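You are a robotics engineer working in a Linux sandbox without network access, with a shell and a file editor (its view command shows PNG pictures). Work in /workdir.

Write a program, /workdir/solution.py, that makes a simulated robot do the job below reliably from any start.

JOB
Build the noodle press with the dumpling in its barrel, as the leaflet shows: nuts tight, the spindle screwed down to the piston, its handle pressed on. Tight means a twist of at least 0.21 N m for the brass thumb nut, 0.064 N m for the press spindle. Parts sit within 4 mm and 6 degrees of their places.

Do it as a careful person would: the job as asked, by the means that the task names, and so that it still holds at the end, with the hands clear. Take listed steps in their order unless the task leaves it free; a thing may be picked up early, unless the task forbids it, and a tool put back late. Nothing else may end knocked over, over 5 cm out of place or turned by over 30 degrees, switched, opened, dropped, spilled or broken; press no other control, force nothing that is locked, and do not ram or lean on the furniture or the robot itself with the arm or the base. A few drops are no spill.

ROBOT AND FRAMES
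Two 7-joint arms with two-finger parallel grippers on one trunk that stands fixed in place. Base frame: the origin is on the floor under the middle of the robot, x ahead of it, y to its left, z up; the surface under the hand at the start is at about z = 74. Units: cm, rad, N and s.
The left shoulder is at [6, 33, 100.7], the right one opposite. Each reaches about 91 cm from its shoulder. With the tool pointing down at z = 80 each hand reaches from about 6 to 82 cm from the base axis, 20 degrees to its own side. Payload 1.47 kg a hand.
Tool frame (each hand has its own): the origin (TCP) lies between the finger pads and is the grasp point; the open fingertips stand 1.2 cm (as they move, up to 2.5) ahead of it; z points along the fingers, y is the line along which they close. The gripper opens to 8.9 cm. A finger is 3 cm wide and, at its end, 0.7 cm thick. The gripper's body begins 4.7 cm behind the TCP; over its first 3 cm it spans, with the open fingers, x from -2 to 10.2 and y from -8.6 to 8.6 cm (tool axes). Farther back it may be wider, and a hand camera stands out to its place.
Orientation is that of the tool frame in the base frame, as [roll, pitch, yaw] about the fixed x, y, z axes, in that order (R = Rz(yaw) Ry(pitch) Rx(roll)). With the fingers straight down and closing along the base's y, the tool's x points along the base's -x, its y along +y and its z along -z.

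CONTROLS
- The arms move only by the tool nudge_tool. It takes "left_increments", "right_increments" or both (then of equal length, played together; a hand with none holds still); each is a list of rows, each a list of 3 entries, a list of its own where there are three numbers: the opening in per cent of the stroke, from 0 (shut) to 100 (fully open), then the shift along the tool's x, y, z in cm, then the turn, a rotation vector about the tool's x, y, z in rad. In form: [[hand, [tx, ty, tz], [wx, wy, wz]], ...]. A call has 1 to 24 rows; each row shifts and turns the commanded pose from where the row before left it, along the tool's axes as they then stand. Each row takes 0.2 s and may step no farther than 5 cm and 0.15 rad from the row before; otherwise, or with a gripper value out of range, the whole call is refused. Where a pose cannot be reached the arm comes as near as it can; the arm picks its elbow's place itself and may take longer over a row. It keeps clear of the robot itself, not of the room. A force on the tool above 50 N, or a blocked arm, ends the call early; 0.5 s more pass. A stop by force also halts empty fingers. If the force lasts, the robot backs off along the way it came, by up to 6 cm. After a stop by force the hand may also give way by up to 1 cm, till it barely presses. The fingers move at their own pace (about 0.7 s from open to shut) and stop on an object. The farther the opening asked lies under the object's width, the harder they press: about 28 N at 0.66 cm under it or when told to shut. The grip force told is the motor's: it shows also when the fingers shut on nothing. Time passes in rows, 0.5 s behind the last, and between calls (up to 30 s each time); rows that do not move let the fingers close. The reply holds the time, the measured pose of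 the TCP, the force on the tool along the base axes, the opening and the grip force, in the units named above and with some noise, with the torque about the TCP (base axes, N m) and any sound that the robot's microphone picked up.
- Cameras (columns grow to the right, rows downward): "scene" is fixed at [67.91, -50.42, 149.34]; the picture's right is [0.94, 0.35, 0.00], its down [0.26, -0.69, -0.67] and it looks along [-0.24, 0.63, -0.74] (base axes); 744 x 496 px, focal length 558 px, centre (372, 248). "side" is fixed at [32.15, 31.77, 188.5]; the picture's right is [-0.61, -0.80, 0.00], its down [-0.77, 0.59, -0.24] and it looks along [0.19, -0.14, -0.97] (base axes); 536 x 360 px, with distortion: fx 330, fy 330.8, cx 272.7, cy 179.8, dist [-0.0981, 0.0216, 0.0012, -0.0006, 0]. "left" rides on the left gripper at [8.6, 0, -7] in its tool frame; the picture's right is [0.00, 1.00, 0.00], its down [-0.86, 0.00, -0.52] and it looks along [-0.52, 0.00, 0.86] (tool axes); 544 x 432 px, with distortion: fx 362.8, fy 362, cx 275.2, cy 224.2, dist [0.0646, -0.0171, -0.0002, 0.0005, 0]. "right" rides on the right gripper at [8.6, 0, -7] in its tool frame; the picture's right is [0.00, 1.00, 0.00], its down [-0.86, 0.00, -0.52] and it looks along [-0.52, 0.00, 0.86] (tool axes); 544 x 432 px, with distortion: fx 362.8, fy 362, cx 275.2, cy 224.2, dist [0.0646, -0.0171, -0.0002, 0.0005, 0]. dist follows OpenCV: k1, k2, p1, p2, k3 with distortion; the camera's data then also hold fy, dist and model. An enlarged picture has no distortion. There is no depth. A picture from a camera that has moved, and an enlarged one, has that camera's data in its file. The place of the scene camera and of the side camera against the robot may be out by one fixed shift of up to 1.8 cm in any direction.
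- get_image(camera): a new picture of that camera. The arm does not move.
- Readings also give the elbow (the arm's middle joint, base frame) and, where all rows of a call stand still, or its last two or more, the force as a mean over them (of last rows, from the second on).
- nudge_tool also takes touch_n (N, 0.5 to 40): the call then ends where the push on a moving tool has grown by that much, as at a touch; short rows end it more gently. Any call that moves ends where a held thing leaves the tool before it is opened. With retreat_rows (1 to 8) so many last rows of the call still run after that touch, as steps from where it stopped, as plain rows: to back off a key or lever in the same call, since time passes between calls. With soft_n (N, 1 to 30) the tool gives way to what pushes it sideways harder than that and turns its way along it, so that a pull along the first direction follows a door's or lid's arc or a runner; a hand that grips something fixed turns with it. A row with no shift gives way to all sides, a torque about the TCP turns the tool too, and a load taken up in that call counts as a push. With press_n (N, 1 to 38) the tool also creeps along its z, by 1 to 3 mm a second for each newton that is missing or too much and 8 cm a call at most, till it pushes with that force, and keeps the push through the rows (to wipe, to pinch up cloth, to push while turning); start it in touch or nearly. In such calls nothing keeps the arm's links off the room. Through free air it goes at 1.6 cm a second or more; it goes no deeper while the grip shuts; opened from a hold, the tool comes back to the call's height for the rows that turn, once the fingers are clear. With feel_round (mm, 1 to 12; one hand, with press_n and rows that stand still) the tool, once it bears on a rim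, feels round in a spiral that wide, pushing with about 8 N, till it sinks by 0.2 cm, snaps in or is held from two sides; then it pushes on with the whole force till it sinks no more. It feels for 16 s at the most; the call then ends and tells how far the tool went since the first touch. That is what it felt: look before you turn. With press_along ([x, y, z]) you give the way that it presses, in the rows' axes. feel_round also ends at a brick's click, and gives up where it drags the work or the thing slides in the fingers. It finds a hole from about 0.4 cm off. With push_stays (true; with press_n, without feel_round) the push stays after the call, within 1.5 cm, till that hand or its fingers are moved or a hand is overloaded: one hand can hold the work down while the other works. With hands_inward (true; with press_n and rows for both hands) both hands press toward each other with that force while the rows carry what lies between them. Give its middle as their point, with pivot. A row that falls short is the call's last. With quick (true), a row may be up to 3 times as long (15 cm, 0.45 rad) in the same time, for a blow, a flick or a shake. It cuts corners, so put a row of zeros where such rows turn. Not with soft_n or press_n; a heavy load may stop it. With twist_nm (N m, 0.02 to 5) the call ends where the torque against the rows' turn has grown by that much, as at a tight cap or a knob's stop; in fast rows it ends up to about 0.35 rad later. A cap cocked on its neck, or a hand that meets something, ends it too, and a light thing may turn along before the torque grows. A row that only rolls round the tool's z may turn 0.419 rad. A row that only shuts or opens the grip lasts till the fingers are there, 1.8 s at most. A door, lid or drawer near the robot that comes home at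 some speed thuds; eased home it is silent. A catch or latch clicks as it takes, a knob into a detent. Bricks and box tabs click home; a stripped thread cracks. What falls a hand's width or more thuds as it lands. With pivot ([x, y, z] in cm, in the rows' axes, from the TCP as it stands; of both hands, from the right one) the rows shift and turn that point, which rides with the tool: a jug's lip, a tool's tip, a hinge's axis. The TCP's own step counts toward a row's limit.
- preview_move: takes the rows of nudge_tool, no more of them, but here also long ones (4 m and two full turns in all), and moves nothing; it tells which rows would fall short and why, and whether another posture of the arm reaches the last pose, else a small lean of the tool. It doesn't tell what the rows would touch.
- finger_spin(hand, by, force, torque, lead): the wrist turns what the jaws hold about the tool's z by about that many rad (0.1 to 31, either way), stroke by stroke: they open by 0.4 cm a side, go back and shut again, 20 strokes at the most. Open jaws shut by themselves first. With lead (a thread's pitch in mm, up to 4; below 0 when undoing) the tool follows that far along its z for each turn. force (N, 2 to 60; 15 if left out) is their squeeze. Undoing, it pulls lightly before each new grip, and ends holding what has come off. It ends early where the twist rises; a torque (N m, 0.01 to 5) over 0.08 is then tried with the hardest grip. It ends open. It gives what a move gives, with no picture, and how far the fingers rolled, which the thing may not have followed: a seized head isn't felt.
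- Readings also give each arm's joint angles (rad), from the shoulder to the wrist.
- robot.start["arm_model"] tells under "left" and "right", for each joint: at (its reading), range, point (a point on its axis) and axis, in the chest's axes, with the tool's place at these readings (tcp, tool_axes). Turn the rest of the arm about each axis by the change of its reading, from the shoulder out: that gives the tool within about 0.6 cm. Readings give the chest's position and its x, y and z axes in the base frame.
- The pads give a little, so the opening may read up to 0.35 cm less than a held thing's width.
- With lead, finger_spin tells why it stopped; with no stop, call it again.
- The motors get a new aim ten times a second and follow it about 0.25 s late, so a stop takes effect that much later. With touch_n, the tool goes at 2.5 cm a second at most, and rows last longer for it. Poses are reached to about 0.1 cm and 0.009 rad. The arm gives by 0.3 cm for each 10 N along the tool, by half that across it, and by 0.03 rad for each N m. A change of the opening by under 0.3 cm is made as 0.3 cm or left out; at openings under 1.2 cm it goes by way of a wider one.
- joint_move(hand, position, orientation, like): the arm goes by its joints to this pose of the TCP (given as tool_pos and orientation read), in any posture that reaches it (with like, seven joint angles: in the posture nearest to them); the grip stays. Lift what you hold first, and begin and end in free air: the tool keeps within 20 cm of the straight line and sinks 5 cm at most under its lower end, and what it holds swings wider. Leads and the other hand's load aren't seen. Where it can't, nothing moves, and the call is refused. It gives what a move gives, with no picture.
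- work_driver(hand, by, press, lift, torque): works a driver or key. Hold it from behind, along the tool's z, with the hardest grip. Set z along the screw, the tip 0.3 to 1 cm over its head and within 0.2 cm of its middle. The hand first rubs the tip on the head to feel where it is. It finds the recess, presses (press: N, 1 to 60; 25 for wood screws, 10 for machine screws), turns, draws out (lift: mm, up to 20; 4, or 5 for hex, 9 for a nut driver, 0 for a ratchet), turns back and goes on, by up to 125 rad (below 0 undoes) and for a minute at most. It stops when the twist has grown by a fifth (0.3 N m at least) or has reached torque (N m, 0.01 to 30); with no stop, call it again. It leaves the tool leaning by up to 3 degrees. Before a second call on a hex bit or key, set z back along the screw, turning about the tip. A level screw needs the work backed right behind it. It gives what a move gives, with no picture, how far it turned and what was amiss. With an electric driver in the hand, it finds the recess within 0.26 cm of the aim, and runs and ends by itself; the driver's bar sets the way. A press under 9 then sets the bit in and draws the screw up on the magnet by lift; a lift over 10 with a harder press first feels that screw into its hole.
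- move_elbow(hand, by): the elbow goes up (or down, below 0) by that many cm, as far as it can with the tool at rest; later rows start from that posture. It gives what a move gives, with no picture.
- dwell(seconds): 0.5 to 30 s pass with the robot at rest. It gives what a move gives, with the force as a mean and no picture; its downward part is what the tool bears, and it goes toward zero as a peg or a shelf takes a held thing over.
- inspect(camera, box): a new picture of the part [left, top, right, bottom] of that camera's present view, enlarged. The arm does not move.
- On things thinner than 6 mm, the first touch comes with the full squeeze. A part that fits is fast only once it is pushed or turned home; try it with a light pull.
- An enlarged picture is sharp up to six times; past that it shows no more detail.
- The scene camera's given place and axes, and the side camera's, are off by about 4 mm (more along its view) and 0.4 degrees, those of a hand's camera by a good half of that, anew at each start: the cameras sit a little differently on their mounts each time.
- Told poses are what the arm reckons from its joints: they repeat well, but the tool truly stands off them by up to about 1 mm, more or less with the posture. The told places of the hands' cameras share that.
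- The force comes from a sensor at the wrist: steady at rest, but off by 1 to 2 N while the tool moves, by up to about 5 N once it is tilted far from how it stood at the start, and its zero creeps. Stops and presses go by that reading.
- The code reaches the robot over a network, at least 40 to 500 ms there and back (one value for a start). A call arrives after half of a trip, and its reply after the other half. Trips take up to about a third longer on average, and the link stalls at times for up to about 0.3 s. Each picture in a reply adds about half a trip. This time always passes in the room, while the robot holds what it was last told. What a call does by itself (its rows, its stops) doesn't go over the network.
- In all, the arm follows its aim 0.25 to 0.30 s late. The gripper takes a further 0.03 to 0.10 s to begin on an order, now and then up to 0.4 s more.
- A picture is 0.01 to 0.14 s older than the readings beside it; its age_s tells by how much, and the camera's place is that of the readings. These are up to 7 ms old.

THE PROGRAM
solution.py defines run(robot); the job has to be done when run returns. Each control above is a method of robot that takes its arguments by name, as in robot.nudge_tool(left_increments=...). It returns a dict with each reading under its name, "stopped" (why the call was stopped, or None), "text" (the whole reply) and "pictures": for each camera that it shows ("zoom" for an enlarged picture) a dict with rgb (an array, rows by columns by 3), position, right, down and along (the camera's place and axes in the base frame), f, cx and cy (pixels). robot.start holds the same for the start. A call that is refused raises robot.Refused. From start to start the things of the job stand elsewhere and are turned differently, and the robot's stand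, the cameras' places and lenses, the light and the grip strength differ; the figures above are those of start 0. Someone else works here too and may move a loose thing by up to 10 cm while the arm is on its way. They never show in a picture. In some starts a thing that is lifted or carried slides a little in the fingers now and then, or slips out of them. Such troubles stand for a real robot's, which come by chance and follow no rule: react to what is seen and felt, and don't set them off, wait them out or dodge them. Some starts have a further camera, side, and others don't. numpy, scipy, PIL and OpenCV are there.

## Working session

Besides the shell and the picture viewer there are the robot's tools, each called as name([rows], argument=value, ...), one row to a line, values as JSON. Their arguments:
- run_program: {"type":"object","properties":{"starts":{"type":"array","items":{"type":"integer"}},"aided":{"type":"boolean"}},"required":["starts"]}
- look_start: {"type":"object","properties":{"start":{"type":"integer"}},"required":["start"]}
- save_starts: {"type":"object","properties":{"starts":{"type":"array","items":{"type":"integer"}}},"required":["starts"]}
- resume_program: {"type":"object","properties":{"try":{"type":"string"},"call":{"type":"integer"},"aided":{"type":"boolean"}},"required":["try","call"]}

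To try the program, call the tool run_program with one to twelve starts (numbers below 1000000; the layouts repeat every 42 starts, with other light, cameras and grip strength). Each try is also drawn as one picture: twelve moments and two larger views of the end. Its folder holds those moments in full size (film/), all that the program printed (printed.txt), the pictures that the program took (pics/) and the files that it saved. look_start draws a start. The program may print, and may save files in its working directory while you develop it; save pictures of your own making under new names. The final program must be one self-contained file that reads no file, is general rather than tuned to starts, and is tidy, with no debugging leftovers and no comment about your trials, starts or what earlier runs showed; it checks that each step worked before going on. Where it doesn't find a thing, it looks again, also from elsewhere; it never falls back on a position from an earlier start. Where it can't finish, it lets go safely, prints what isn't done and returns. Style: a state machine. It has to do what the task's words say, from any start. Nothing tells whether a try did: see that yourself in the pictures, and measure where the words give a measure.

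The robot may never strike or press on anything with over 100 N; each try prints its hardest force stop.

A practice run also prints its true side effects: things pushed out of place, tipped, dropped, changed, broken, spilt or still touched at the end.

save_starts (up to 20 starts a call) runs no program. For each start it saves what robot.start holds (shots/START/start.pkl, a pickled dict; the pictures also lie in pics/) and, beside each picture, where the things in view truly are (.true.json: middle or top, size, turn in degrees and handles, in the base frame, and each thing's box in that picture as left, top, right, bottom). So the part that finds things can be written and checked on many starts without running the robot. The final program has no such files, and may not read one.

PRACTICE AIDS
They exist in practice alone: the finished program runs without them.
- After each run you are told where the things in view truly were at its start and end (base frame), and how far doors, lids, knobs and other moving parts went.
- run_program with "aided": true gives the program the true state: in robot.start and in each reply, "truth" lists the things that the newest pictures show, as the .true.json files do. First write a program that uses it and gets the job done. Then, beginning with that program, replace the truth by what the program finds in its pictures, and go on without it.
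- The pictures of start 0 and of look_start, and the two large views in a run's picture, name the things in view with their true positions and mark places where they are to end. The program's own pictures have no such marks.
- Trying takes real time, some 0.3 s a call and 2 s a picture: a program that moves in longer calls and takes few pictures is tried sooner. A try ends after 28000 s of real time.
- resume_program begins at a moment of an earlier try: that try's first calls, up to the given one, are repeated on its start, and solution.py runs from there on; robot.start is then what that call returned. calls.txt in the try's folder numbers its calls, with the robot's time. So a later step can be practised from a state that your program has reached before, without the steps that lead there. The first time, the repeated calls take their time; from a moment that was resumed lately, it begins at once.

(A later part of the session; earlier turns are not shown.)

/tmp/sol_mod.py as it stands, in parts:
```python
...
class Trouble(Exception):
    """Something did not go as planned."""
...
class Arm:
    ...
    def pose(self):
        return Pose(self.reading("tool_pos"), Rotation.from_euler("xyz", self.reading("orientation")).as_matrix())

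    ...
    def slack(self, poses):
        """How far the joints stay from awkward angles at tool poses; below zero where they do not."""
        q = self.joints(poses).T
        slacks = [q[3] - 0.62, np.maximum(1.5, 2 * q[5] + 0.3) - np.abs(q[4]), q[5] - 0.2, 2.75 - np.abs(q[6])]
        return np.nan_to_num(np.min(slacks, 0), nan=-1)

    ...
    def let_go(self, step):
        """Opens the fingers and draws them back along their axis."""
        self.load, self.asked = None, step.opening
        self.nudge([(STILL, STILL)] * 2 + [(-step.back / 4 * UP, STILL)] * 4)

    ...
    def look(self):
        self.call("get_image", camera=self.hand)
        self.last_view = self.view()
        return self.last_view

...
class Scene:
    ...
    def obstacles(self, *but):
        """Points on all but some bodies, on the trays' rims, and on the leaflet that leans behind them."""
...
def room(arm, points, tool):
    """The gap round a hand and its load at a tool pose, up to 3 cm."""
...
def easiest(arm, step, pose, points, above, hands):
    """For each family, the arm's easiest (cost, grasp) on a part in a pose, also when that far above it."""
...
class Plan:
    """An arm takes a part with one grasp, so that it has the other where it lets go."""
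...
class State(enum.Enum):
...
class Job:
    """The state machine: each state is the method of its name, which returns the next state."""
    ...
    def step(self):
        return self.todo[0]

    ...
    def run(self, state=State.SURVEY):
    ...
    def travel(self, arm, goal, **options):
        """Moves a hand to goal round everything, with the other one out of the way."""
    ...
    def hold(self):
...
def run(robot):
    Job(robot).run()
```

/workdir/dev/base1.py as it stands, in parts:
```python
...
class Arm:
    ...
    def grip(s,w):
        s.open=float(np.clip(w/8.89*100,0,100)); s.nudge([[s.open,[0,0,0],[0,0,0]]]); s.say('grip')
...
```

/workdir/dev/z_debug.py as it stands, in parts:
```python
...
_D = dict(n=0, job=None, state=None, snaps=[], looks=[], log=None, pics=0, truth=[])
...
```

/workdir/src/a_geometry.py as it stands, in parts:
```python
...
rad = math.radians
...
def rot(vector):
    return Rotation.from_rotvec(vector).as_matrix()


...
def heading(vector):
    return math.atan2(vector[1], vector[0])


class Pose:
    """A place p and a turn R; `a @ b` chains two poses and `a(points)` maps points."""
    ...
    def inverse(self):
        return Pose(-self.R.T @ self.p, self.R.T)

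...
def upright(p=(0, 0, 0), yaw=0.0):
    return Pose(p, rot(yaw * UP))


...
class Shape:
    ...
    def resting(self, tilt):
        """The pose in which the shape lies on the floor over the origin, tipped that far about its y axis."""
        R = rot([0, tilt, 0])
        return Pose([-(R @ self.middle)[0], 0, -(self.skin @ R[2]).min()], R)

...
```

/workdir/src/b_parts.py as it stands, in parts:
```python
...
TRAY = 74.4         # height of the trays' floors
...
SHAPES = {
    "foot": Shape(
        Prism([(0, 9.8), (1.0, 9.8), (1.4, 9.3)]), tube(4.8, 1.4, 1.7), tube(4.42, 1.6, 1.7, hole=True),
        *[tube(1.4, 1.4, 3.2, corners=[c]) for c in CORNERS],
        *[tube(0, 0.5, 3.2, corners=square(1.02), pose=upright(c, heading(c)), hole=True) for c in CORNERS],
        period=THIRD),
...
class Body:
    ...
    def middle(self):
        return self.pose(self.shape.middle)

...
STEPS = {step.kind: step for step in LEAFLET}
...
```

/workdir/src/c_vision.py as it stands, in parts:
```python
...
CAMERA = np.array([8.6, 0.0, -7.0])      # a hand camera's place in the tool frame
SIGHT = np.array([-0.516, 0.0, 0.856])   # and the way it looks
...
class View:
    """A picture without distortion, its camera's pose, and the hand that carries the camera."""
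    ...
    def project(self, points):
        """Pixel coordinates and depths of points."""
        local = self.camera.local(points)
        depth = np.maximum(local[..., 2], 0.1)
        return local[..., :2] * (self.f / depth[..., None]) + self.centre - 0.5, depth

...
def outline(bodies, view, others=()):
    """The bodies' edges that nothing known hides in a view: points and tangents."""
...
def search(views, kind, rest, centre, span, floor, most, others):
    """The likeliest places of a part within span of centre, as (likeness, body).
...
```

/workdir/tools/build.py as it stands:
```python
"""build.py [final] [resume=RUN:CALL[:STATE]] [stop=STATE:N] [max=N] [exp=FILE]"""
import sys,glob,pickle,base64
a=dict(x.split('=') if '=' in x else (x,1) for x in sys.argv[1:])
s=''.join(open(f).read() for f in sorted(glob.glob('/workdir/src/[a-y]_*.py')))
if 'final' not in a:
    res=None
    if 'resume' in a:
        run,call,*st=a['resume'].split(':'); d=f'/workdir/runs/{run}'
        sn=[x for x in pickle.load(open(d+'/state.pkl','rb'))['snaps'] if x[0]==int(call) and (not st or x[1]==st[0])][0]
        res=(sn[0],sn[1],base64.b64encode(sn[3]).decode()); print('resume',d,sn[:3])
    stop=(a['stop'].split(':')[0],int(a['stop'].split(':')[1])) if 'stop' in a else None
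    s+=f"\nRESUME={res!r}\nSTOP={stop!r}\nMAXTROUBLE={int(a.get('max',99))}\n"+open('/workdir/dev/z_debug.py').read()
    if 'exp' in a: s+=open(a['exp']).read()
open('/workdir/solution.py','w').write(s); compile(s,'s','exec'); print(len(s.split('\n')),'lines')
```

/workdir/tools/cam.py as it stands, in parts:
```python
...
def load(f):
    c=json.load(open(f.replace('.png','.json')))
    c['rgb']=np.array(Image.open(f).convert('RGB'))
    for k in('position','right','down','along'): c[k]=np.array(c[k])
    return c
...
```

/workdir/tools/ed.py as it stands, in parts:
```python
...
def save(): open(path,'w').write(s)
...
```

```bash
cd /workdir; ls; ls runs/084_start197 runs/084_start197/pics 2>/dev/null | head -20; ls runs/083_start197 runs/083_start197/pics 2>/dev/null | head; diff -r src dev/src_083; ls -la dev/final_083.py; head -c 6000 runs/084_start197/log.txt | cut -c1-200
```

```text
dev
pics
runs
shots
solution.py
src
start0
tools
v
runs/084_start197:
calls.txt
film.png
log.txt
printed.txt
solution.py
state.pkl
runs/083_start197:
calls.txt
film.png
printed.txt
solution.py
diff -r src/b_parts.py dev/src_083/b_parts.py
164c164
<     Step("handle", "spindle", 25.5, 1.2, 2.2, 4.0, 0.9, (0, 10, -10, 20, -20), pushes=(19, 19), falls=(90,)),
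---
>     Step("handle", "spindle", 25.5, 1.2, 2.2, 4.0, 0.9, (0, 10, -10, 20, -20), pushes=(19, 19)),
171,172d170
< # The bar of a handle that lies on its side is in the way at the hub, so it is taken by a wooden grip.
< LYING_HANDLE = replace(STEPS["handle"], width=1.56, opening=2.6)
diff -r src/e_plan.py dev/src_083/e_plan.py
197,204d196
< def grip_grasps(step, lying, turn):
<     """The ways to hold a lying handle by a grip, such that the hand can roll it up by turn degrees."""
<     for facing, end in itertools.product((90, 270), (-4.8, 4.8)):
<         R = rot([0, rad(0.28 * turn), 0]) @ tool_axes(rad(facing))
<         tool = Pose(lying([0, end, 1.75]) + (0.35 - fingertip(step.width)) * R[:, 2], R)
<         yield 0.0, Grasp(lying.inverse() @ tool, 0, 0.0, (facing, end), step.back)
< 
< 
281,282c273
<     holds = functools.partial(grip_grasps if step is LYING_HANDLE else side_grasps, step, lying)
<     handy = min(holds(tip), key=first)[1]
---
>     handy = min(side_grasps(step, lying, tip), key=first)[1]
285c276
<         for arm, (cost, put) in itertools.product(arms, holds(turn)):
---
>         for arm, (cost, put) in itertools.product(arms, side_grasps(step, lying, turn)):
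diff -r src/f_job.py dev/src_083/f_job.py
190c190
<         self.todo[0] = LYING_HANDLE if self.part.kind == "handle" and self.part.is_toppled else STEPS[self.part.kind]
---
>         self.todo[0] = STEPS[self.step.kind]
-rw-r--r-- 1 agent agent 96719 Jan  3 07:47 dev/final_083.py
RECOVER handle call 601 t 1282 
SEARCH handle call 601 t 1282 
   #602 [1282.4] L nudge 1  p[63.04 26.99 92.7 ] f[ 0.1 -0.2  0. ] t[ 0.02 -0.02  0.  ] w8.88 g0.1 q[-0.22  0.4   0.39  1.67 -1.34] 
   #603 [1287.6] L nudge 23  p[ 66.47  34.02 105.19] f[-0.2 -0.4 -0.1] t[ 0.06 -0.05 -0.02] w8.88 g0.0 q[ 0.06  0.39 -0.02  1.31  1.18] 
   #604 [1287.6] L get_i   p[ 66.47  34.02 105.19] f[-0.2 -0.4 -0.1] t[ 0.06 -0.05 -0.02] w8.88 g0.0 q[ 0.06  0.39 -0.02  1.31  1.18] 
   #605 [1292.5] L nudge 20  p[ 65.01  19.44 105.19] f[ 0.1 -0.1 -0.5] t[-0.01 -0.03 -0.01] w8.88 g0.1 q[-0.1   0.41  0.36  1.31 -1.1 ] 
   #606 [1292.5] L get_i   p[ 65.01  19.44 105.19] f[ 0.1 -0.1 -0.5] t[-0.01 -0.03 -0.01] w8.88 g0.1 q[-0.1   0.41  0.36  1.31 -1.1 ] 
   #607 [1296.2] L nudge 14  p[ 59.88  27.34 104.01] f[-0.2 -0.1 -0.9] t[ 0.   -0.12 -0.01] w8.88 g0.1 q[-0.21 -0.14  0.3   2.18 -0.07] 
   #608 [1296.2] L get_i   p[ 59.88  27.34 104.01] f[-0.2 -0.1 -0.9] t[ 0.   -0.12 -0.01] w8.88 g0.1 q[-0.21 -0.14  0.3   2.18 -0.07] 
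      track handle d[0. 0. 0.] r[0. 0. 0.] -> [57.75 13.83 75.4 ] yaw 83.1 like 0.00
      track handle d[0. 0. 0.] r[0. 0. 0.] -> [50.09 30.77 74.4 ] yaw 145.9 like 0.00
      track handle d[0. 0. 0.] r[0. 0. 0.] -> [52.03 33.65 74.4 ] yaw 166.3 like 0.00
      track handle d[0. 0. 0.] r[0. 0. 0.] -> [49.62 13.34 75.4 ] yaw 159.4 like 0.00
      track handle d[0. 0. 0.] r[0. 0. 0.] -> [51.09 22.3  74.  ] yaw 86.3 like 0.00
      track handle d[0. 0. 0.] r[0. 0. 0.] -> [59.14  9.74 76.4 ] yaw 84.1 like 0.00
      track handle d[-0.11  0.08 -0.35] r[0.46 0.43 0.  ] -> [48.73 30.6  75.05] yaw -17.5 like 0.40
      track handle d[-0.09  0.02  0.23] r[1.92 6.49 0.03] -> [48.64 30.62 75.28] yaw -17.6 like 0.43
      track handle d[0. 0. 0.] r[0. 0. 0.] -> [68.23 42.42 75.4 ] yaw 0.6 like 0.00
      track handle d[0. 0. 0.] r[0. 0. 0.] -> [70.74 30.35 75.4 ] yaw -174.3 like 0.00
      track handle d[0. 0. 0.] r[0. 0. 0.] -> [69.62  9.48 75.  ] yaw 89.8 like 0.00
      track handle d[0. 0. 0.] r[0. 0. 0.] -> [63.05 27.   74.4 ] yaw 1.5 like 0.00
   #609 [1304.5] R nudge 1  p[ 43.81 -58.93 109.94] f[-0.8  0.4  0.2] t[-0.07 -0.11  0.  ] w8.88 g0.1 q[ 0.27 -0.11 -0.82  1.74  0.06] 
   #610 [1307.5] L nudge 11  p[ 43.85  58.93 110.22] f[ 0.1 -0.2 -0.2] t[ 0.04  0.   -0.02] w8.88 g0.2 q[-0.53 -0.06 -0.07  1.72  0.  ] 
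   #611 [1308.4] L nudge 1  p[ 44.02  58.96 109.96] f[ 0.2 -0.3 -0.1] t[ 0.05 -0.01 -0.01] w8.88 g0.1 q[-0.53 -0.06 -0.06  1.72  0.  ] 
   #612 [1312.8] R nudge 18  p[ 55.54 -13.57 105.17] f[-0.8  0.2  0.1] t[-0.04 -0.11 -0.01] w8.88 g0.0 q[ 0.69  0.13 -0.41  1.68 -1.23] 
   #613 [1312.8] R get_i   p[ 55.54 -13.57 105.17] f[-0.8  0.2  0.1] t[-0.04 -0.11 -0.01] w8.88 g0.0 q[ 0.69  0.13 -0.41  1.68 -1.23] 
   #614 [1317.8] R nudge 20  p[ 58.91 -27.98 105.11] f[-0.9  0.3  0.5] t[-0.04 -0.11  0.03] w8.88 g0.1 q[ 0.75  0.14 -0.65  1.69  1.12] 
   #615 [1317.8] R get_i   p[ 58.91 -27.98 105.11] f[-0.9  0.3  0.5] t[-0.04 -0.11  0.03] w8.88 g0.1 q[ 0.75  0.14 -0.65  1.69  1.12] 
   #616 [1321.5] R nudge 14  p[ 51.5  -22.1  103.96] f[-0.9  0.6  0.4] t[-0.08 -0.07 -0.05] w8.88 g0.2 q[ 0.91 -0.48 -0.62  2.4   0.36] 
   #617 [1321.5] R get_i   p[ 51.5  -22.1  103.96] f[-0.9  0.6  0.4] t[-0.08 -0.07 -0.05] w8.88 g0.2 q[ 0.91 -0.48 -0.62  2.4   0.36] 
      track handle d[0. 0. 0.] r[0. 0. 0.] -> [ 67.11 -32.99  74.4 ] yaw 140.4 like 0.00
      track handle d[0. 0. 0.] r[0. 0. 0.] -> [70.97 -1.53 74.  ] yaw 20.8 like 0.00
      track handle d[0. 0. 0.] r[0. 0. 0.] -> [ 66.9  -16.43  74.4 ] yaw 156.8 like 0.00
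      track handle d[0. 0. 0.] r[0. 0. 0.] -> [66.85 -8.72 74.4 ] yaw 138.7 like 0.00
      track handle d[0. 0. 0.] r[0. 0. 0.] -> [49.66  3.46 74.  ] yaw 48.0 like 0.00
      track handle d[0. 0. 0.] r[0. 0. 0.] -> [63.9   3.87 75.  ] yaw 145.0 like 0.00
      track handle d[0. 0. 0.] r[0. 0. 0.] -> [63.92  3.05 76.4 ] yaw 142.8 like 0.00
      track handle d[0. 0. 0.] r[0. 0. 0.] -> [63.66  3.06 75.  ] yaw 136.1 like 0.00
      track handle d[0. 0. 0.] r[0. 0. 0.] -> [67.71  4.91 75.  ] yaw 169.1 like 0.00
      track handle d[0. 0. 0.] r[0. 0. 0.] -> [50.42  4.4  76.4 ] yaw -173.3 like 0.00
      track handle d[0. 0. 0.] r[0. 0. 0.] -> [63.05 27.   74.4 ] yaw 1.5 like 0.00
   #618 [1329.6] L nudge 1  p[ 44.04  58.96 109.94] f[ 0.2 -0.3 -0.4] t[ 0.05  0.01 -0.01] w8.88 g0.1 q[-0.53 -0.06 -0.06  1.72  0.  ] 
   #619 [1332.7] R nudge 12  p[ 43.97 -58.98 110.24] f[-0.9  0.3  0.5] t[-0.06 -0.12  0.01] w8.88 g0.1 q[ 0.76 -0.19 -1.23  1.71  0.15] 
   #620 [1335.2] L nudge 9  p[ 55.6   49.48 105.19] f[ 0.  -0.4 -0.3] t[ 0.07 -0.03 -0.02] w8.88 g0.2 q[-0.36  0.08  0.11  1.72  1.21] 
   #621 [1335.2] L get_i   p[ 55.6   49.48 105.19] f[ 0.  -0.4 -0.3] t[ 0.07 -0.03 -0.02] w8.88 g0.2 q[-0.36  0.08  0.11  1.72  1.21] 
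   #622 [1340.2] L nudge 20  p[ 58.1   35.   105.28] f[ 0.2 -0.1 -0.2] t[ 0.    0.   -0.01] w8.88 g0.1 q[-0.28  0.08  0.18  1.73 -1.19] 
   #623 [1340.2] L get_i   p[ 58.1   35.   105.28] f[ 0.2 -0.1 -0.2] t[ 0.    0.   -0.01] w8.88 g0.1 q[-0.28  0.08  0.18  1.73 -1.19] 
   #624 [1343.8] L nudge 14  p[ 51.    41.23 104.05] f[-0.5  0.  -0.8] t[ 0.02 -0.15 -0.04] w8.88 g0.1 q[-0.56 -0.45  0.35  2.44 -0.2 ] 
   #625 [1343.8] L get_i   p[ 51.    41.23 104.05] f[-0.5  0.  -0.8] t[ 0.02 -0.15 -0.04] w8.88 g0.1 q[-0.56 -0.45  0.35  2.44 -0.2 ] 
      track handle d[0. 0. 0.] r[0. 0. 0.] -> [50.56 30.74 74.4 ] yaw 161.1 like 0.00
      track handle d[0. 0. 0.] r[0. 0. 0.] -> [34.15 39.6  74.  ] yaw 144.1 like 0.00
      track handle d[0. 0. 0.] r[0. 0. 0.] -> [35.04 59.95 74.  ] yaw 179.9 like 0.00
      track handle d[0. 0. 0.] r[0. 0. 0.] -> [34.81 46.12 74.  ] yaw 166.3 like 0.00
      track handle d[0. 0. 0.] r[0. 0. 0.] -> [70.69 61.33 74.  ] yaw 14.0 like 0.00
      track handle d[-0.04 -0.14 -0.42] r[ 1.46 -0.16 -0.  ] -> [48.73 30.49 74.98] yaw -16.4 like 0.39
      track handle d[-0.   -0.   -0.03] r[-0.13 -0.39 -0.  ] -> [48.73 30.49 74.95] yaw -16.4 like 0.39
      track handle d[0. 0. 0.] r[0
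```

```bash
cd /workdir && cp dev/final_083.py solution.py; grep -n "^FAINT\|^LIKELY\|^CLEAR\|FAINT, " src/*.py; python3 - <<'E'
import pickle
s=pickle.load(open('/workdir/runs/084_start197/state.pkl','rb'))
for l in s['looks'][:9]:
    print(l['n'],len(l['truth']),[t for t in l['truth'] if 'andle' in t['name']])
E
sed -n '/^def likeness/,/^def follow_sliding/p' src/c_vision.py; sed -n '/^def grid_scores/,/^def socket_yaw/p' src/c_vision.py | head -50; ls tools pics v | head -60; ls /tmp/*.png
```

```text
src/c_vision.py:7:FAINT, LIKELY, CLEAR = 0.27, 0.36, 0.45  # the likeness of a part that may be there, that is, and that is in plain view
src/c_vision.py:249:    start, best = [body.pose for body in bodies], (FAINT, None)
604 16 []
606 16 []
608 16 []
613 16 []
615 16 []
617 16 []
621 16 []
623 16 []
625 16 []
def likeness(views, bodies, others=()):
    """How well the views' edges agree with the bodies', up to 1; None where too little shows."""
    scores = []
    for view in views:
        points, tangents = outline(bodies, view, others)
        if len(points) >= 16:
            (pixels, depth), normals = view.project(points), view.normals(points, tangents)
            scores.append(view.agreement(pixels, normals, 0.05 * view.f / depth.mean()) @ balance(normals))
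    return float(np.mean(scores)) if scores else None


class Group:
    """Bodies that move as one, by about `play` along and about the axes of `frame`."""

    def __init__(self, bodies, play, frame=None):
        self.bodies, self.play = bodies, np.array(play, float)
        self.frame = frame or upright(bodies[0].pose.p)
        self.motion = Pose()

    def move(self, amount):
        motion = self.frame @ Pose(amount[:3], rot(amount[3:])) @ self.frame.inverse()
        for body in self.bodies:
            body.pose = motion @ self.motion.inverse() @ body.pose
        self.motion = motion

    def pulls(self, view, points, tangents, reach):
        """How each edge point's error depends on the group's and the camera's motion; errors; weights."""
        points, tangents = self.motion(points), tangents @ self.motion.R.T
        (pixels, depth), normals = view.project(points), view.normals(points, tangents)
        errors, weights = view.nearest_edges(pixels, normals, np.maximum(reach * view.f / depth, 3))
        across = np.c_[normals, -((pixels - view.centre) * normals).sum(1) / view.f] @ view.camera.R.T
        own = np.c_[across @ self.frame.R, np.cross(points - self.motion(self.frame.p), across) @ self.frame.R]
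        mount = -np.c_[across @ view.tool.R, np.cross(points - view.camera.p, across) @ view.tool.R]
        return own, mount, errors * depth / view.f, weights / (0.02 + 0.003 * depth) ** 2


def fit(views, groups, reach, others=(), mount_play=np.zeros(6)):
    """Moves the groups onto the edges within reach in the views.

    With mount_play the camera's pose on the hand is fitted as well, and returned.
    """
    play = np.concatenate([group.play for group in groups] + [mount_play])
    free, x = play > 0, np.r_[np.zeros(6 * len(groups)), views[0].mount if views else np.zeros(6)]
    others = [*others, *(body for group in groups for body in group.bodies)]
    for turn in range(7):
        if turn in (0, 3):
            edges = []
            for (k, group), view in itertools.product(enumerate(groups), views):
                points, tangents = outline(group.bodies, view, others)
                if len(points):
                    edges.append((k, view, group.motion.local(points), tangents @ group.motion.R))
        if not edges:
            break
        found = []
        for k, view, points, tangents in edges:
            own, mount, errors, weights = groups[k].pulls(view, points, tangents, reach)
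            rows = np.zeros((len(own), len(play)))
            rows[:, 6 * k:6 * k + 6], rows[:, -6:] = own, mount
            found.append((rows[:, free], errors, weights))
        rows, errors, weights = (np.concatenate(each) for each in zip(*found))
        step, prior = np.zeros(free.sum()), play[free] ** -2
        for scale in np.array([1, 0.5, 0.3, 0.25]) * reach:
            weight = weights / (1 + ((errors - rows @ step) / scale) ** 2) ** 2
            step = np.linalg.solve(rows.T * weight @ rows + np.diag(prior),
                                   rows.T @ (weight * errors) - prior * x[free])
        x[free] += step
        for k, group in enumerate(groups):
            group.move(x[6 * k:6 * k + 6])
        if mount_play.any():
            for view in views:
                view.remount(x[-6:])
        reach = max(0.6 * reach, 0.12)
    return x[-6:]


def sample_edges(points, tangents, weights, count):
    """So many of some edge points and their tangents, drawn by weight."""
    few = np.searchsorted(np.cumsum(weights), (np.arange(count) + 0.5) / count)
    return points[few], tangents[few]


def best_move(views, bodies, moves, step, others):
    """That one of some moves, about step apart, after which bodies agree best with the views."""
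    turns, shifts = np.array([move.R.T for move in moves]), np.array([move.p for move in moves])
    scores = np.zeros(len(moves))
    for view in views:
        points, tangents = outline(bodies, view, others)
        if len(points):
            points, tangents = sample_edges(points, tangents, balance(view.normals(points, tangents)), 160)
            placed = points @ turns + shifts[:, None]
            pixels, depth = view.project(placed)
            normals = view.normals(placed, tangents @ turns)
            scores += view.agreement(pixels, normals, 0.4 * step * view.f / depth.mean()).mean(1)
    return moves[scores.argmax()]


def track(views, bodies, frame, play, moves, step, doubt, others):
    """Fits bodies where they are believed to be, or after one of some moves if that is better by doubt.

    Returns their likeness; where they do not show that is zero, and they stay as they were.
    """
    start, best = [body.pose for body in bodies], (FAINT, None)
    for move, handicap in ((Pose(), 0), (best_move(views, bodies, moves, step, others), doubt)):
        for body, pose in zip(bodies, start):
            body.pose = move @ pose
        for reach in (2 * step, 0.25):
            fit(views, [Group(bodies, play, move @ frame)], reach, others)
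        score = (likeness(views, bodies, others) or 0) - handicap
        if score > best[0]:
            best = (score, [body.pose for body in bodies])
    for body, pose in zip(bodies, best[1] or start):
        body.pose = pose
    return best[0] if best[1] else 0.0


def follow_sliding(views, bodies, step, count, others):
def grid_scores(views, kind, rest, places, yaws, step):
    """For each place and yaw, how well a part that rests there in pose `rest` agrees with the views."""
    @functools.cache
    def edges(slant, bearing):
        towards = rot(bearing * UP) @ rot([0, slant, 0])
        points, tangents = shape.edges(rest.local(35 * towards[:, 2]))
        points, tangents = rest(points), tangents @ rest.R.T
        return sample_edges(points, tangents, balance(tangents @ towards), 40)

    shape, total, count = SHAPES[kind], np.zeros((len(places), len(yaws))), np.zeros(len(places))
    is_round, is_lying = len(yaws) == 1, abs(rest.R[2, 2]) < 0.99
    for view in views:
        rays = view.camera.p - places
        slants = np.round(np.arctan2(norm(rays[:, :2], axis=1), rays[:, 2]) / 0.25) * 0.25 * (is_round or is_lying)
        shown = view.shows(places + rest(shape.middle)[2] * UP)
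        for slant in np.unique(slants[shown]):
            some = np.flatnonzero(shown & (slants == slant))
            blur = 0.5 * step * view.f / norm(rays[some], axis=1).mean()
            for k, yaw in enumerate(yaws):
                points, tangents = edges(slant, round(wrap(heading(rays[some].mean(0)) - yaw) * 3) / 3 * is_lying)
                turns = np.arctan2(rays[some, 1], rays[some, 0]) if is_round else np.array([yaw])
                turns = rot(turns[:, None] * UP).transpose(0, 2, 1)
                placed = places[some, None] + points @ turns
                normals = view.normals(placed, tangents @ turns)
                total[some, k] += view.agreement(view.project(placed)[0], normals, blur).mean(1)
            count[some] += 1
    return total / (count[:, None] + 0.3)


def is_pale(views, body, in_brass=False):
    """Whether the top of a body shows whitish; brass round it makes it darker and yellower."""
    spots = body.middle + [polar(1.2, angle, 1.2) for angle in range(6)]
    red, _, blue = np.median([view.colours(spots) for view in views] or np.zeros((1, 1, 3)), (0, 1))
    brightness, blueness = (10, 0.43) if in_brass else (80, 0.6)
    return red > brightness and blueness * red < blue < 1.25 * red


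def brassy_spots(views, centre, span, others):
    """The spot near centre, if any, that looks yellower than the wood in every view that shows it past the others."""
    places = grid(centre, (span, span), 0.4, TRAY + 0.8)
    least = np.full(places.shape[:2], np.inf)
    for view in views:
        red, green, blue = np.moveaxis(np.log(view.colours(places) + 10), -1, 0)
        shown = visible(places.reshape(-1, 3), view, others).reshape(least.shape)
        tint, wood = 2 * green - red - blue, shown & (red > blue + 0.2)
        if wood.any():
            tint = cv2.blur(shown * np.clip(tint - np.median(tint[wood]), 0, 0.4), (4, 4))
            least = np.where(shown, np.minimum(least, tint), least)
    least = np.nan_to_num(least, posinf=0)
    return list(places[least >= max(least.max(), 0.13)][:1])
pics:

tools:
around.py
build.py
cam.py
close_eval.py
close_sets.py
dry.py
dump.py
ed.py
ends.py
ex45.py
ex46.py
ex47.py
ex71.py
hold42.py
kin.py
lay.py
legs.py
lg.sh
log.sh
mont.py
peg.py
plan42.py
rings.py
seats.py
sock.py
variants.py
vis.py

v:
a.png
b.png
s1.png
src_run032
/tmp/a.png
/tmp/m.png
/tmp/o.png
/tmp/o1.png
/tmp/o133.png
/tmp/o139.png
/tmp/o2.png
```

```bash
cd /workdir && cp /tmp/o.png v/h197.png && cat > tools/h197.py <<'E'
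import glob,pickle,json,numpy as np,cv2
from PIL import Image, ImageDraw
exec(''.join(open(f).read() for f in sorted(glob.glob('/workdir/src/[a-y]_*.py'))))
np.set_printoptions(suppress=True,precision=2)
M=np.array(Image.open('/workdir/v/h197.png').convert('RGB'))
L=pickle.load(open('/workdir/runs/084_start197/state.pkl','rb'))['looks']
views=[]
for l,(r,c) in zip(L[:3],[(0,2),(0,3),(1,0)]):
    tool=Pose(l['p'],l['R'])
    pic=dict(rgb=M[r*432:(r+1)*432,c*544:(c+1)*544],position=tool(CAMERA),right=tool.R@[0,1,0],down=tool.R@np.cross(SIGHT,[0,1,0]),along=tool.R@SIGHT,f=362.8,fy=362.0,cx=275.2,cy=224.2,dist=[0.0646,-0.0171,-0.0002,0.0005,0])
    views.append(View(pic,tool,l['width'],np.zeros(6)))
sh=SHAPES['handle']; rest=sh.resting(rad(90)); print(rest.p,sh.middle)
found=sorted(search(views,'handle',rest,(56,29),(12,12),lambda p:np.full(len(p),TRAY),3,[]),key=first,reverse=True)
for s,b in found: print(round(s,2),b.middle,b.pose.R[:,2])
b=found[0][1]
ims=[]
for v in views:
    pts,_=outline([b],v,[]); px,_=v.project(pts); c=v.project(b.middle)[0].astype(int)
    im=Image.fromarray(v.rgb.astype(np.uint8)).crop((c[0]-80,c[1]-80,c[0]+80,c[1]+80)).resize((640,640),Image.BICUBIC); d=ImageDraw.Draw(im)
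    for x,y in (px-c+80.5)*4: d.ellipse((x-1,y-1,x+1,y+1),fill=(0,255,0))
    ims.append(np.array(im))
Image.fromarray(np.hstack(ims)).save('/tmp/o1.png')
E
time python3 tools/h197.py
```

```text
[-1.24  0.    1.  ] [0.   0.   1.24]
0.31 [49.92 30.16 75.4 ] [ 0.95 -0.31  0.  ]
0.13 [53.57 29.68 75.4 ] [-1.   -0.06  0.  ]
0.09 [49.56 26.47 75.4 ] [-1.    0.05  0.  ]
real	0m1.734s
user	0m1.787s
sys	0m0.085s
```

View /tmp/o1.png

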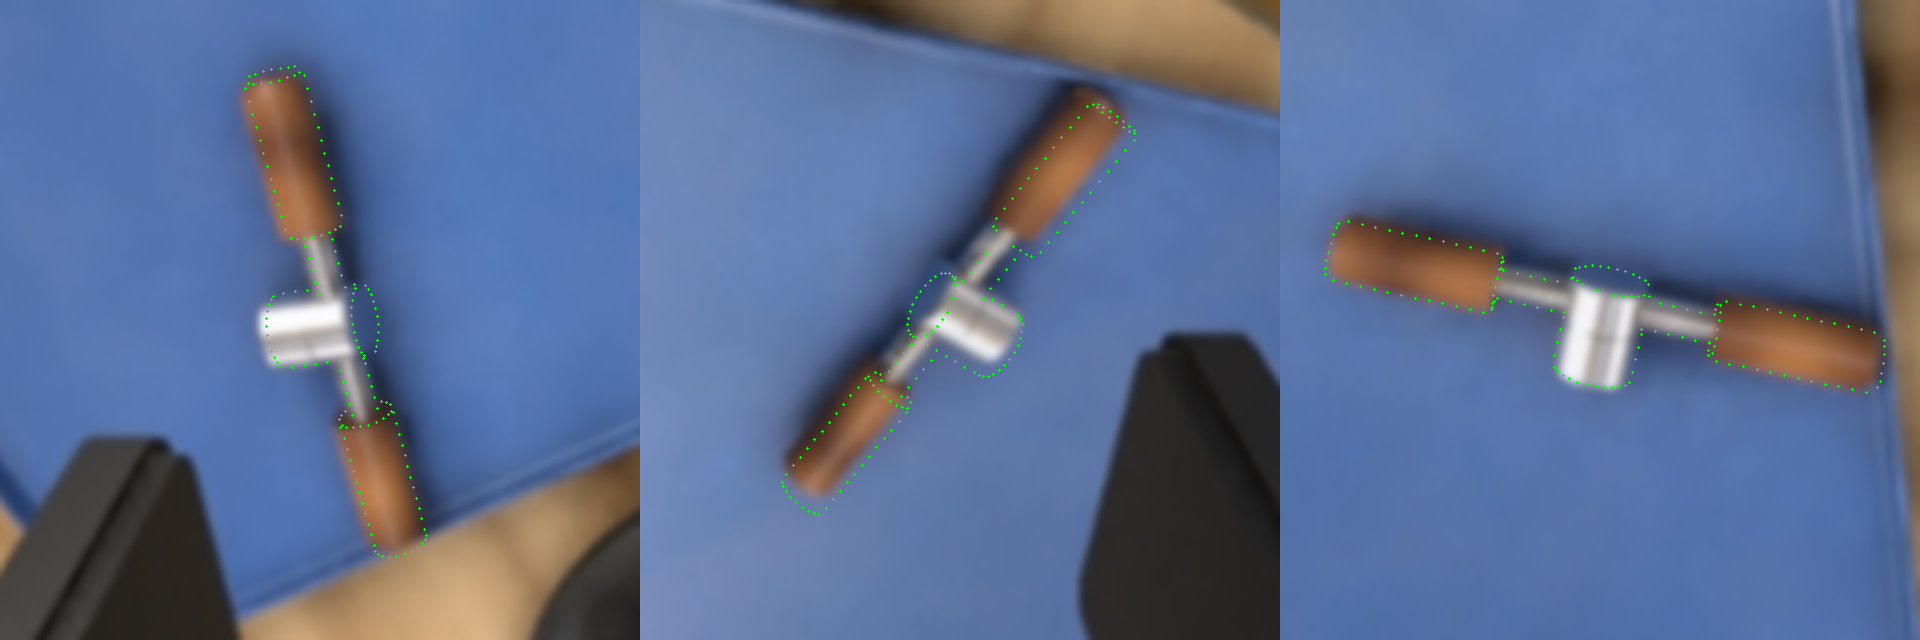

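```bash
cd /workdir && python3 - <<'E'
import pickle
s=pickle.load(open('/workdir/runs/077_start184/state.pkl','rb'))
print([x[:3] for x in s['snaps'][-4:]])
E
cat > dev/x19.py <<'E'

_sight0 = Job.sightings
def _sight(self, views, centre, span):
    t = time.process_time(); f = _sight0(self, views, centre, span)
    print(f'     sightings span {span} ({time.process_time() - t:.0f} s):', [(round(s, 2), b.middle.round(1).tolist(), round(b.pose.tilt * 57.3), round(heading(b.pose.R[:, 2]) * 57.3)) for s, b in sorted(f, key=first, reverse=True)[:3]], flush=True)
    return f
Job.sightings = _sight
_plan_for0 = plan_for
def plan_for(arms, step, part, scene, failed):
    if step.kind != 'handle': return _plan_for0(arms, step, part, scene, failed)
    arm = arms[1]
    take = min(easiest(arm, step, part.pose, scene.obstacles(part), 6, []).values(), key=first, default=None)
    if not take: raise Trouble('no take')
    return Plan(arm, take[1], take[1])
_align0 = Job.align
Job.align = lambda self: State.END if self.step.kind == 'handle' else _align0(self)
_done0 = Job.done
Job.done = lambda self: (_done0(self), State.END)[1]
_put0 = Job.put_down
def _put(self):
    r = _put0(self); print(f"   put down at {self.part.middle.round(1)} tilt {self.part.pose.tilt * 57.3:.0f} (call {_D['n']})", flush=True); return r
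Job.put_down = _put
def experiment(job):
    if job.step.kind == 'cup': job.run(State.CHOOSE)
    rng = np.random.default_rng(SEED)
    job.todo, job.failed = [STEPS['handle']], []
    job.run(State.CHOOSE)
    for k in range(DROPS):
        arm = job.arm
        if not arm.load: break
        for _ in range(200):
            roll = rng.choice([-1, 1]) * rad(55)
            pose = upright([rng.uniform(50, 62), rng.uniform(41, 48), TRAY + 3.5], rng.uniform(-3.14, 3.14)) @ Pose(R=rot([0, roll, 0]))
            tool = pose @ arm.hold.inverse()
            if arm.slack([tool])[0] > 0.2 and room(arm, job.scene.obstacles(arm.load), tool) > 2.3: break
        job.travel(arm, tool)
        arm.grip(4); arm.let_go(job.step)
        job.part.pose = upright([*job.part.pose.p[:2], TRAY], job.part.pose.yaw)
        print(f"DROP {k} at {pose.p.round(1)} (call {_D['n']})", flush=True)
        job.failed = [job.plan]; _D['troubles'] = 0
        job.run(State.SEARCH)
        print('   ->', 'HELD upright' if job.arm.load and not job.part.is_toppled else 'FAILED', job.arm.width, f"(call {_D['n']})", flush=True)
        if job.arm.load: job.arm.look()
SEED, DROPS = 1, 3
E
export PYTHONPATH=tools:$PYTHONPATH && python3 tools/build.py resume=077_start184:140:CHOOSE exp=dev/x19.py max=1
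```

```text
[(136, 'RELEASE', 'plate'), (137, 'CHECK', 'plate'), (140, 'CHOOSE', 'cup'), (140, 'FINISH', 'cup')]
resume /workdir/runs/077_start184 (140, 'CHOOSE', 'cup')
2110 lines
```

resume_program(try="077_start184", call=140, aided=true)

```text
start 184: the program ran to its end; ended at 402 s after 32 calls; force stops 0; side effects: press handle is still touched; picture: runs/085_start184/film.png
truly, at the start (base frame, cm): cast iron press foot middle [59.1, 20.2, 75.6], turned -91.0 degrees; catch dish middle [50.7, 40.0, 75.2], turned -90.0 degrees; three-cornered plate middle [52.0, 60.5, 74.8], turned -90.0 degrees; three-armed yoke middle [67.5, 60.5, 75.4], turned -90.0 degrees; press leg middle [72.2, 1.5, 84.4], turned -90.0 degrees; brass sleeve middle [62.7, 1.5, 79.1], turned -90.0 degrees; press leg middle [72.2, -6.0, 84.4], turned -90.0 degrees; brass sleeve middle [62.7, -6.0, 79.1], turned -90.0 degrees; press leg middle [72.2, -13.5, 84.4], turned -90.0 degrees; brass sleeve middle [62.7, -13.5, 79.1], turned -90.0 degrees; holed die cup middle [61.7, 39.0, 75.6], turned -90.0 degrees; press barrel middle [62.7, -23.0, 77.5], turned -90.0 degrees; rice dumpling middle [48.7, -23.0, 76.1], turned -90.0 degrees; press piston middle [54.2, -13.5, 77.0], turned -90.0 degrees; brass thumb nut middle [47.2, 1.5, 75.1], turned -90.0 degrees; brass thumb nut middle [47.2, -6.0, 75.1], turned -90.0 degrees
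truly, at the end (base frame, cm): cast iron press foot middle [59.1, 20.2, 75.6], turned -91.0 degrees; catch dish middle [59.1, 20.1, 76.2], turned -77.0 degrees; three-cornered plate middle [60.9, 20.1, 83.6], turned -91.0 degrees; three-armed yoke middle [67.5, 60.5, 75.4], turned -90.0 degrees; press leg middle [66.3, 20.0, 85.4], turned -91.0 degrees; brass sleeve middle [62.7, 1.5, 79.1], turned -90.0 degrees; press leg middle [55.6, 26.5, 85.4], turned 27.0 degrees; brass sleeve middle [62.7, -6.0, 79.1], turned -90.0 degrees; press leg middle [55.3, 14.0, 85.4], turned -31.0 degrees; brass sleeve middle [62.7, -13.5, 79.1], turned -90.0 degrees; holed die cup middle [59.0, 20.1, 84.4], turned 130.0 degrees; press barrel middle [62.7, -23.0, 77.5], turned -90.0 degrees; rice dumpling middle [48.7, -23.0, 76.1], turned -90.0 degrees; press piston middle [54.2, -13.5, 77.0], turned -90.0 degrees; brass thumb nut middle [47.2, 1.5, 75.1], turned -90.0 degrees; brass thumb nut middle [47.2, -6.0, 75.1], turned -90.0 degrees
  long seat cup (call 160)
Traceback (most recent call last):
  File "solution.py", line 2059, in run
    if 'experiment' in _G: return experiment(job)
                                  ~~~~~~~~~~^^^^^
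  File "solution.py", line 2101, in experiment
    job.travel(arm, tool)
    ~~~~~~~~~~^^^^^^^^^^^
  File "solution.py", line 1378, in travel
    arm.move(*route(arm, goal, self.scene), **options)
              ~~~~~^^^^^^^^^^^^^^^^^^^^^^^
  File "solution.py", line 1128, in route
    raise NoWay(f"the {arm.hand} hand finds no free way")
<run_path>.NoWay: the left hand finds no free way
```

```bash
cd /workdir && sed -i 's/rad(55)/rad(48)/; s/TRAY + 3.5\]/TRAY + rng.uniform(3.5, 6)]/; s/range(200)/range(600)/' dev/x19.py && export PYTHONPATH=tools:$PYTHONPATH && python3 tools/build.py resume=077_start184:140:CHOOSE exp=dev/x19.py max=1
```

```text
resume /workdir/runs/077_start184 (140, 'CHOOSE', 'cup')
2110 lines
```

resume_program(try="077_start184", call=140, aided=true)

```text
start 184: the program ran to its end; ended at 1120 s after 296 calls; force stops 0; side effects: none; picture: runs/086_start184/film.png
truly, at the start (base frame, cm): cast iron press foot middle [59.1, 20.2, 75.6], turned -91.0 degrees; catch dish middle [50.7, 40.0, 75.2], turned -90.0 degrees; three-cornered plate middle [52.0, 60.5, 74.8], turned -90.0 degrees; three-armed yoke middle [67.5, 60.5, 75.4], turned -90.0 degrees; press leg middle [72.2, 1.5, 84.4], turned -90.0 degrees; brass sleeve middle [62.7, 1.5, 79.1], turned -90.0 degrees; press leg middle [72.2, -6.0, 84.4], turned -90.0 degrees; brass sleeve middle [62.7, -6.0, 79.1], turned -90.0 degrees; press leg middle [72.2, -13.5, 84.4], turned -90.0 degrees; brass sleeve middle [62.7, -13.5, 79.1], turned -90.0 degrees; holed die cup middle [61.7, 39.0, 75.6], turned -90.0 degrees; press barrel middle [62.7, -23.0, 77.5], turned -90.0 degrees; rice dumpling middle [48.7, -23.0, 76.1], turned -90.0 degrees; press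 piston middle [54.2, -13.5, 77.0], turned -90.0 degrees; brass thumb nut middle [47.2, 1.5, 75.1], turned -90.0 degrees; brass thumb nut middle [47.2, -6.0, 75.1], turned -90.0 degrees
truly, at the end (base frame, cm): cast iron press foot middle [59.1, 20.2, 75.6], turned -91.0 degrees; catch dish middle [59.1, 20.1, 76.2], turned -77.0 degrees; three-cornered plate middle [60.9, 20.1, 83.6], turned -91.0 degrees; three-armed yoke middle [67.5, 60.5, 75.4], turned -90.0 degrees; press leg middle [66.3, 20.0, 85.4], turned -91.0 degrees; brass sleeve middle [62.7, 1.5, 79.1], turned -90.0 degrees; press leg middle [55.6, 26.5, 85.4], turned 27.0 degrees; brass sleeve middle [62.7, -6.0, 79.1], turned -90.0 degrees; press leg middle [55.3, 14.0, 85.4], turned -31.0 degrees; brass sleeve middle [62.7, -13.5, 79.1], turned -90.0 degrees; holed die cup middle [59.2, 20.1, 84.4], turned 133.0 degrees; press barrel middle [62.7, -23.0, 77.5], turned -90.0 degrees; rice dumpling middle [48.7, -23.0, 76.1], turned -90.0 degrees; press piston middle [54.2, -13.5, 77.0], turned -90.0 degrees; brass thumb nut middle [47.2, 1.5, 75.1], turned -90.0 degrees; brass thumb nut middle [47.2, -6.0, 75.1], turned -90.0 degrees
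.1, 42.4, 75.6], 0, 0), (np.float64(0.1), [62.8, 55.5, 75.6], 0, 0)]
     sightings span 3 (8 s): [(np.float64(0.4), [54.7, 41.9, 75.4], 90, -88), (np.float64(0.28), [54.7, 40.6, 75.4], 90, 90), (np.float64(0.1), [54.7, 41.2, 75.1], 1, -156)]
     sightings span 26 (9 s): [(np.float64(0.06), [35.4, 49.1, 75.0], 90, 134), (np.float64(0.06), [55.0, 41.5, 75.3], 12, -116), (np.float64(0.03), [35.4, 45.6, 75.0], 90, 122)]
     sightings span 26 (7 s): [(np.float64(0.08), [66.0, 14.6, 76.4], 90, 148), (np.float64(0.06), [52.6, 15.3, 76.4], 90, -155)]
     sightings span 26 (8 s): [(np.float64(0.41), [54.7, 41.9, 75.5], 93, -88), (np.float64(0.18), [54.6, 39.6, 75.4], 90, 79), (np.float64(-0.04), [37.1, 43.8, 75.0], 90, -143)]
   put down at [52.3 42.2 75.6] tilt 0 (call 347)
   -> HELD upright 2.2 (call 355)
DROP 2 at [57.5 46.4 79.4] (call 359)
     sightings span 16 (8 s): [(np.float64(0.31), [49.3, 52.0, 75.4], 90, 133), (np.float64(0.22), [49.1, 52.1, 75.6], 0, 0), (np.float64(0.08), [66.5, 57.5, 75.6], 0, 0)]
     sightings span 3 (7 s): [(np.float64(0.29), [49.3, 52.1, 75.6], 0, 0), (np.float64(0.26), [48.6, 52.7, 75.4], 90, -48), (np.float64(0.13), [49.5, 51.7, 75.4], 90, 137)]
     sightings span 26 (6 s): [(np.float64(0.36), [49.2, 52.0, 75.6], 0, 0), (np.float64(0.09), [38.1, 46.3, 75.2], 0, 0), (np.float64(0.07), [40.4, 31.2, 75.2], 0, 0)]
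     sightings span 26 (8 s): [(np.float64(0.05), [52.0, 15.5, 76.6], 80, -171), (np.float64(0.02), [66.5, 15.4, 76.4], 90, -21)]
     sightings span 26 (5 s): [(np.float64(0.11), [74.6, 0.1, 75.4], 90, -1), (np.float64(0.06), [37.5, 43.4, 75.0], 90, -144), (np.float64(0.04), [73.9, 46.2, 75.4], 90, -9)]
  (call 397, SEARCH)
handle: it is nowhere to be seen
     sightings span 16 (8 s): [(np.float64(0.4), [49.2, 52.1, 75.6], 0, 0), (np.float64(0.3), [49.3, 52.0, 75.4], 90, 132), (np.float64(0.11), [66.8, 57.2, 75.6], 0, 0)]
     sightings span 3 (7 s): [(np.float64(0.29), [49.3, 51.9, 75.6], 0, 0), (np.float64(0.25), [48.6, 52.7, 75.4], 90, -48), (np.float64(0.11), [47.5, 53.1, 75.4], 90, -36)]
     sightings span 26 (8 s): [(np.float64(0.36), [49.2, 52.0, 75.6], 0, 0), (np.float64(0.12), [38.2, 46.6, 75.2], 0, 0), (np.float64(0.09), [40.5, 31.0, 75.2], 0, 0)]
     sightings span 26 (7 s): [(np.float64(0.05), [66.4, 15.5, 76.4], 90, -19), (np.float64(0.05), [51.9, 15.5, 76.6], 81, -170)]
     sightings span 26 (7 s): [(np.float64(0.02), [36.1, 43.4, 75.0], 90, 41)]
  (call 436, SEARCH)
   -> FAILED 8.89 (call 436)
```

```bash
cd /workdir; sed 's/np.float64//g' runs/086_start184/printed.txt | cut -c1-200 | head -32; python3 - <<'E'
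import pickle,glob,os
from PIL import Image, ImageDraw
d='/workdir/runs/086_start184'
L=pickle.load(open(d+'/state.pkl','rb'))['looks']
F=sorted([f for f in glob.glob(d+'/pics/*.png')],key=lambda f:int(os.path.basename(f).split('_')[0]))
print(len(L),len(F))
F=F[-len(L):]
sel=[(l,f) for l,f in zip(L,F) if l['n']>175 and (l['state']!='SEARCH' or l['p'][2]<100)]
print([(l['n'],l['state']) for l,f in sel])
W,H=320,254
im=Image.new('RGB',(W*6,H*((len(sel)+5)//6)))
for i,(l,f) in enumerate(sel):
    a=Image.open(f).convert('RGB').resize((W,H)); ImageDraw.Draw(a).text((4,4),f"{l['n']} {l['state']}",fill=(255,0,0)); im.paste(a,(i%6*W,i//6*H))
im.save('/tmp/o.png')
E
```

```text
DROP 0 at [61.4 42.  80.3] (call 171)
     sightings span 16 (8 s): [((0.41), [64.4, 34.9, 75.4], 90, 95), ((0.14), [68.8, 35.9, 75.4], 90, 75), ((0.09), [63.2, 31.2, 75.0], 90, -128)]
     sightings span 3 (7 s): [((0.41), [64.4, 34.9, 75.4], 90, 94), ((0.24), [64.7, 35.0, 75.6], 0, 0), ((0.22), [64.2, 36.3, 75.4], 90, -82)]
     sightings span 26 (7 s): [((0.44), [64.4, 34.8, 75.4], 90, 95), ((0.1), [77.9, 26.8, 75.2], 0, 0), ((0.06), [38.1, 46.5, 75.2], 0, 0)]
     sightings span 26 (7 s): [((0.06), [76.8, -30.7, 75.6], 0, 0), ((0.05), [66.0, 14.5, 76.4], 90, 148)]
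     sightings span 26 (7 s): [((0.23), [64.4, 34.8, 75.4], 90, 92), ((0.08), [74.6, -1.3, 75.4], 90, 0), ((0.02), [42.6, 42.0, 75.2], 0, 0)]
   put down at [52.6 44.7 75.6] tilt 0 (call 221)
   -> HELD upright 2.2 (call 230)
DROP 1 at [53.6 44.2 78.2] (call 234)
     sightings span 16 (8 s): [((0.39), [56.9, 42.0, 75.4], 90, -35), ((0.21), [57.0, 41.9, 75.6], 0, 0), ((0.12), [66.4, 56.7, 75.6], 0, 0)]
     sightings span 3 (6 s): [((0.43), [56.9, 42.1, 75.4], 90, -35), ((0.27), [56.9, 42.0, 75.6], 0, 0), ((0.16), [57.9, 43.9, 75.6], 0, 0)]
     sightings span 26 (9 s): [((0.3), [57.0, 42.0, 75.6], 0, 0), ((0.12), [57.4, 44.1, 75.6], 0, 0), ((0.06), [38.9, 46.3, 75.2], 0, 0)]
     sightings span 26 (7 s): [((0.08), [52.6, 15.4, 76.4], 90, -155), ((0.08), [66.0, 14.6, 76.4], 90, 148)]
     sightings span 26 (9 s): [((0.25), [57.1, 41.9, 75.9], 11, 137), ((0.05), [75.5, -0.1, 75.4], 90, 18), ((0.04), [42.4, 42.0, 75.2], 0, 0)]
   put down at [54.8 42.2 75.6] tilt 0 (call 289)
  (call 292, REACH)
handle: it is not where it was
     sightings span 16 (7 s): [((0.34), [54.7, 41.8, 75.4], 90, -90), ((0.12), [55.1, 42.4, 75.6], 0, 0), ((0.1), [62.8, 55.5, 75.6], 0, 0)]
     sightings span 3 (8 s): [((0.4), [54.7, 41.9, 75.4], 90, -88), ((0.28), [54.7, 40.6, 75.4], 90, 90), ((0.1), [54.7, 41.2, 75.1], 1, -156)]
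     sightings span 26 (9 s): [((0.06), [35.4, 49.1, 75.0], 90, 134), ((0.06), [55.0, 41.5, 75.3], 12, -116), ((0.03), [35.4, 45.6, 75.0], 90, 122)]
     sightings span 26 (7 s): [((0.08), [66.0, 14.6, 76.4], 90, 148), ((0.06), [52.6, 15.3, 76.4], 90, -155)]
     sightings span 26 (8 s): [((0.41), [54.7, 41.9, 75.5], 93, -88), ((0.18), [54.6, 39.6, 75.4], 90, 79), ((-0.04), [37.1, 43.8, 75.0], 90, -143)]
   put down at [52.3 42.2 75.6] tilt 0 (call 347)
   -> HELD upright 2.2 (call 355)
DROP 2 at [57.5 46.4 79.4] (call 359)
     sightings span 16 (8 s): [((0.31), [49.3, 52.0, 75.4], 90, 133), ((0.22), [49.1, 52.1, 75.6], 0, 0), ((0.08), [66.5, 57.5, 75.6], 0, 0)]
     sightings span 3 (7 s): [((0.29), [49.3, 52.1, 75.6], 0, 0), ((0.26), [48.6, 52.7, 75.4], 90, -48), ((0.13), [49.5, 51.7, 75.4], 90, 137)]
     sightings span 26 (6 s): [((0.36), [49.2, 52.0, 75.6], 0, 0), ((0.09), [38.1, 46.3, 75.2], 0, 0), ((0.07), [40.4, 31.2, 75.2], 0, 0)]
     sightings span 26 (8 s): [((0.05), [52.0, 15.5, 76.6], 80, -171), ((0.02), [66.5, 15.4, 76.4], 90, -21)]
     sightings span 26 (5 s): [((0.11), [74.6, 0.1, 75.4], 90, -1), ((0.06), [37.5, 43.4, 75.0], 90, -144), ((0.04), [73.9, 46.2, 75.4], 90, -9)]
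  (call 397, SEARCH)
handle: it is nowhere to be seen
94 95
[(181, 'SEARCH'), (183, 'SEARCH'), (210, 'REACH'), (212, 'REACH'), (218, 'PUT_DOWN'), (225, 'REACH'), (227, 'REACH'), (231, 'ALIGN'), (244, 'SEARCH'), (246, 'SEARCH'), (279, 'REACH'), (281, 'REACH'), (286, 'PUT_DOWN'), (292, 'REACH'), (302, 'SEARCH'), (304, 'SEARCH'), (337, 'REACH'), (339, 'REACH'), (344, 'PUT_DOWN'), (350, 'REACH'), (352, 'REACH'), (356, 'ALIGN'), (370, 'SEARCH'), (372, 'SEARCH'), (407, 'SEARCH'), (409, 'SEARCH')]
```

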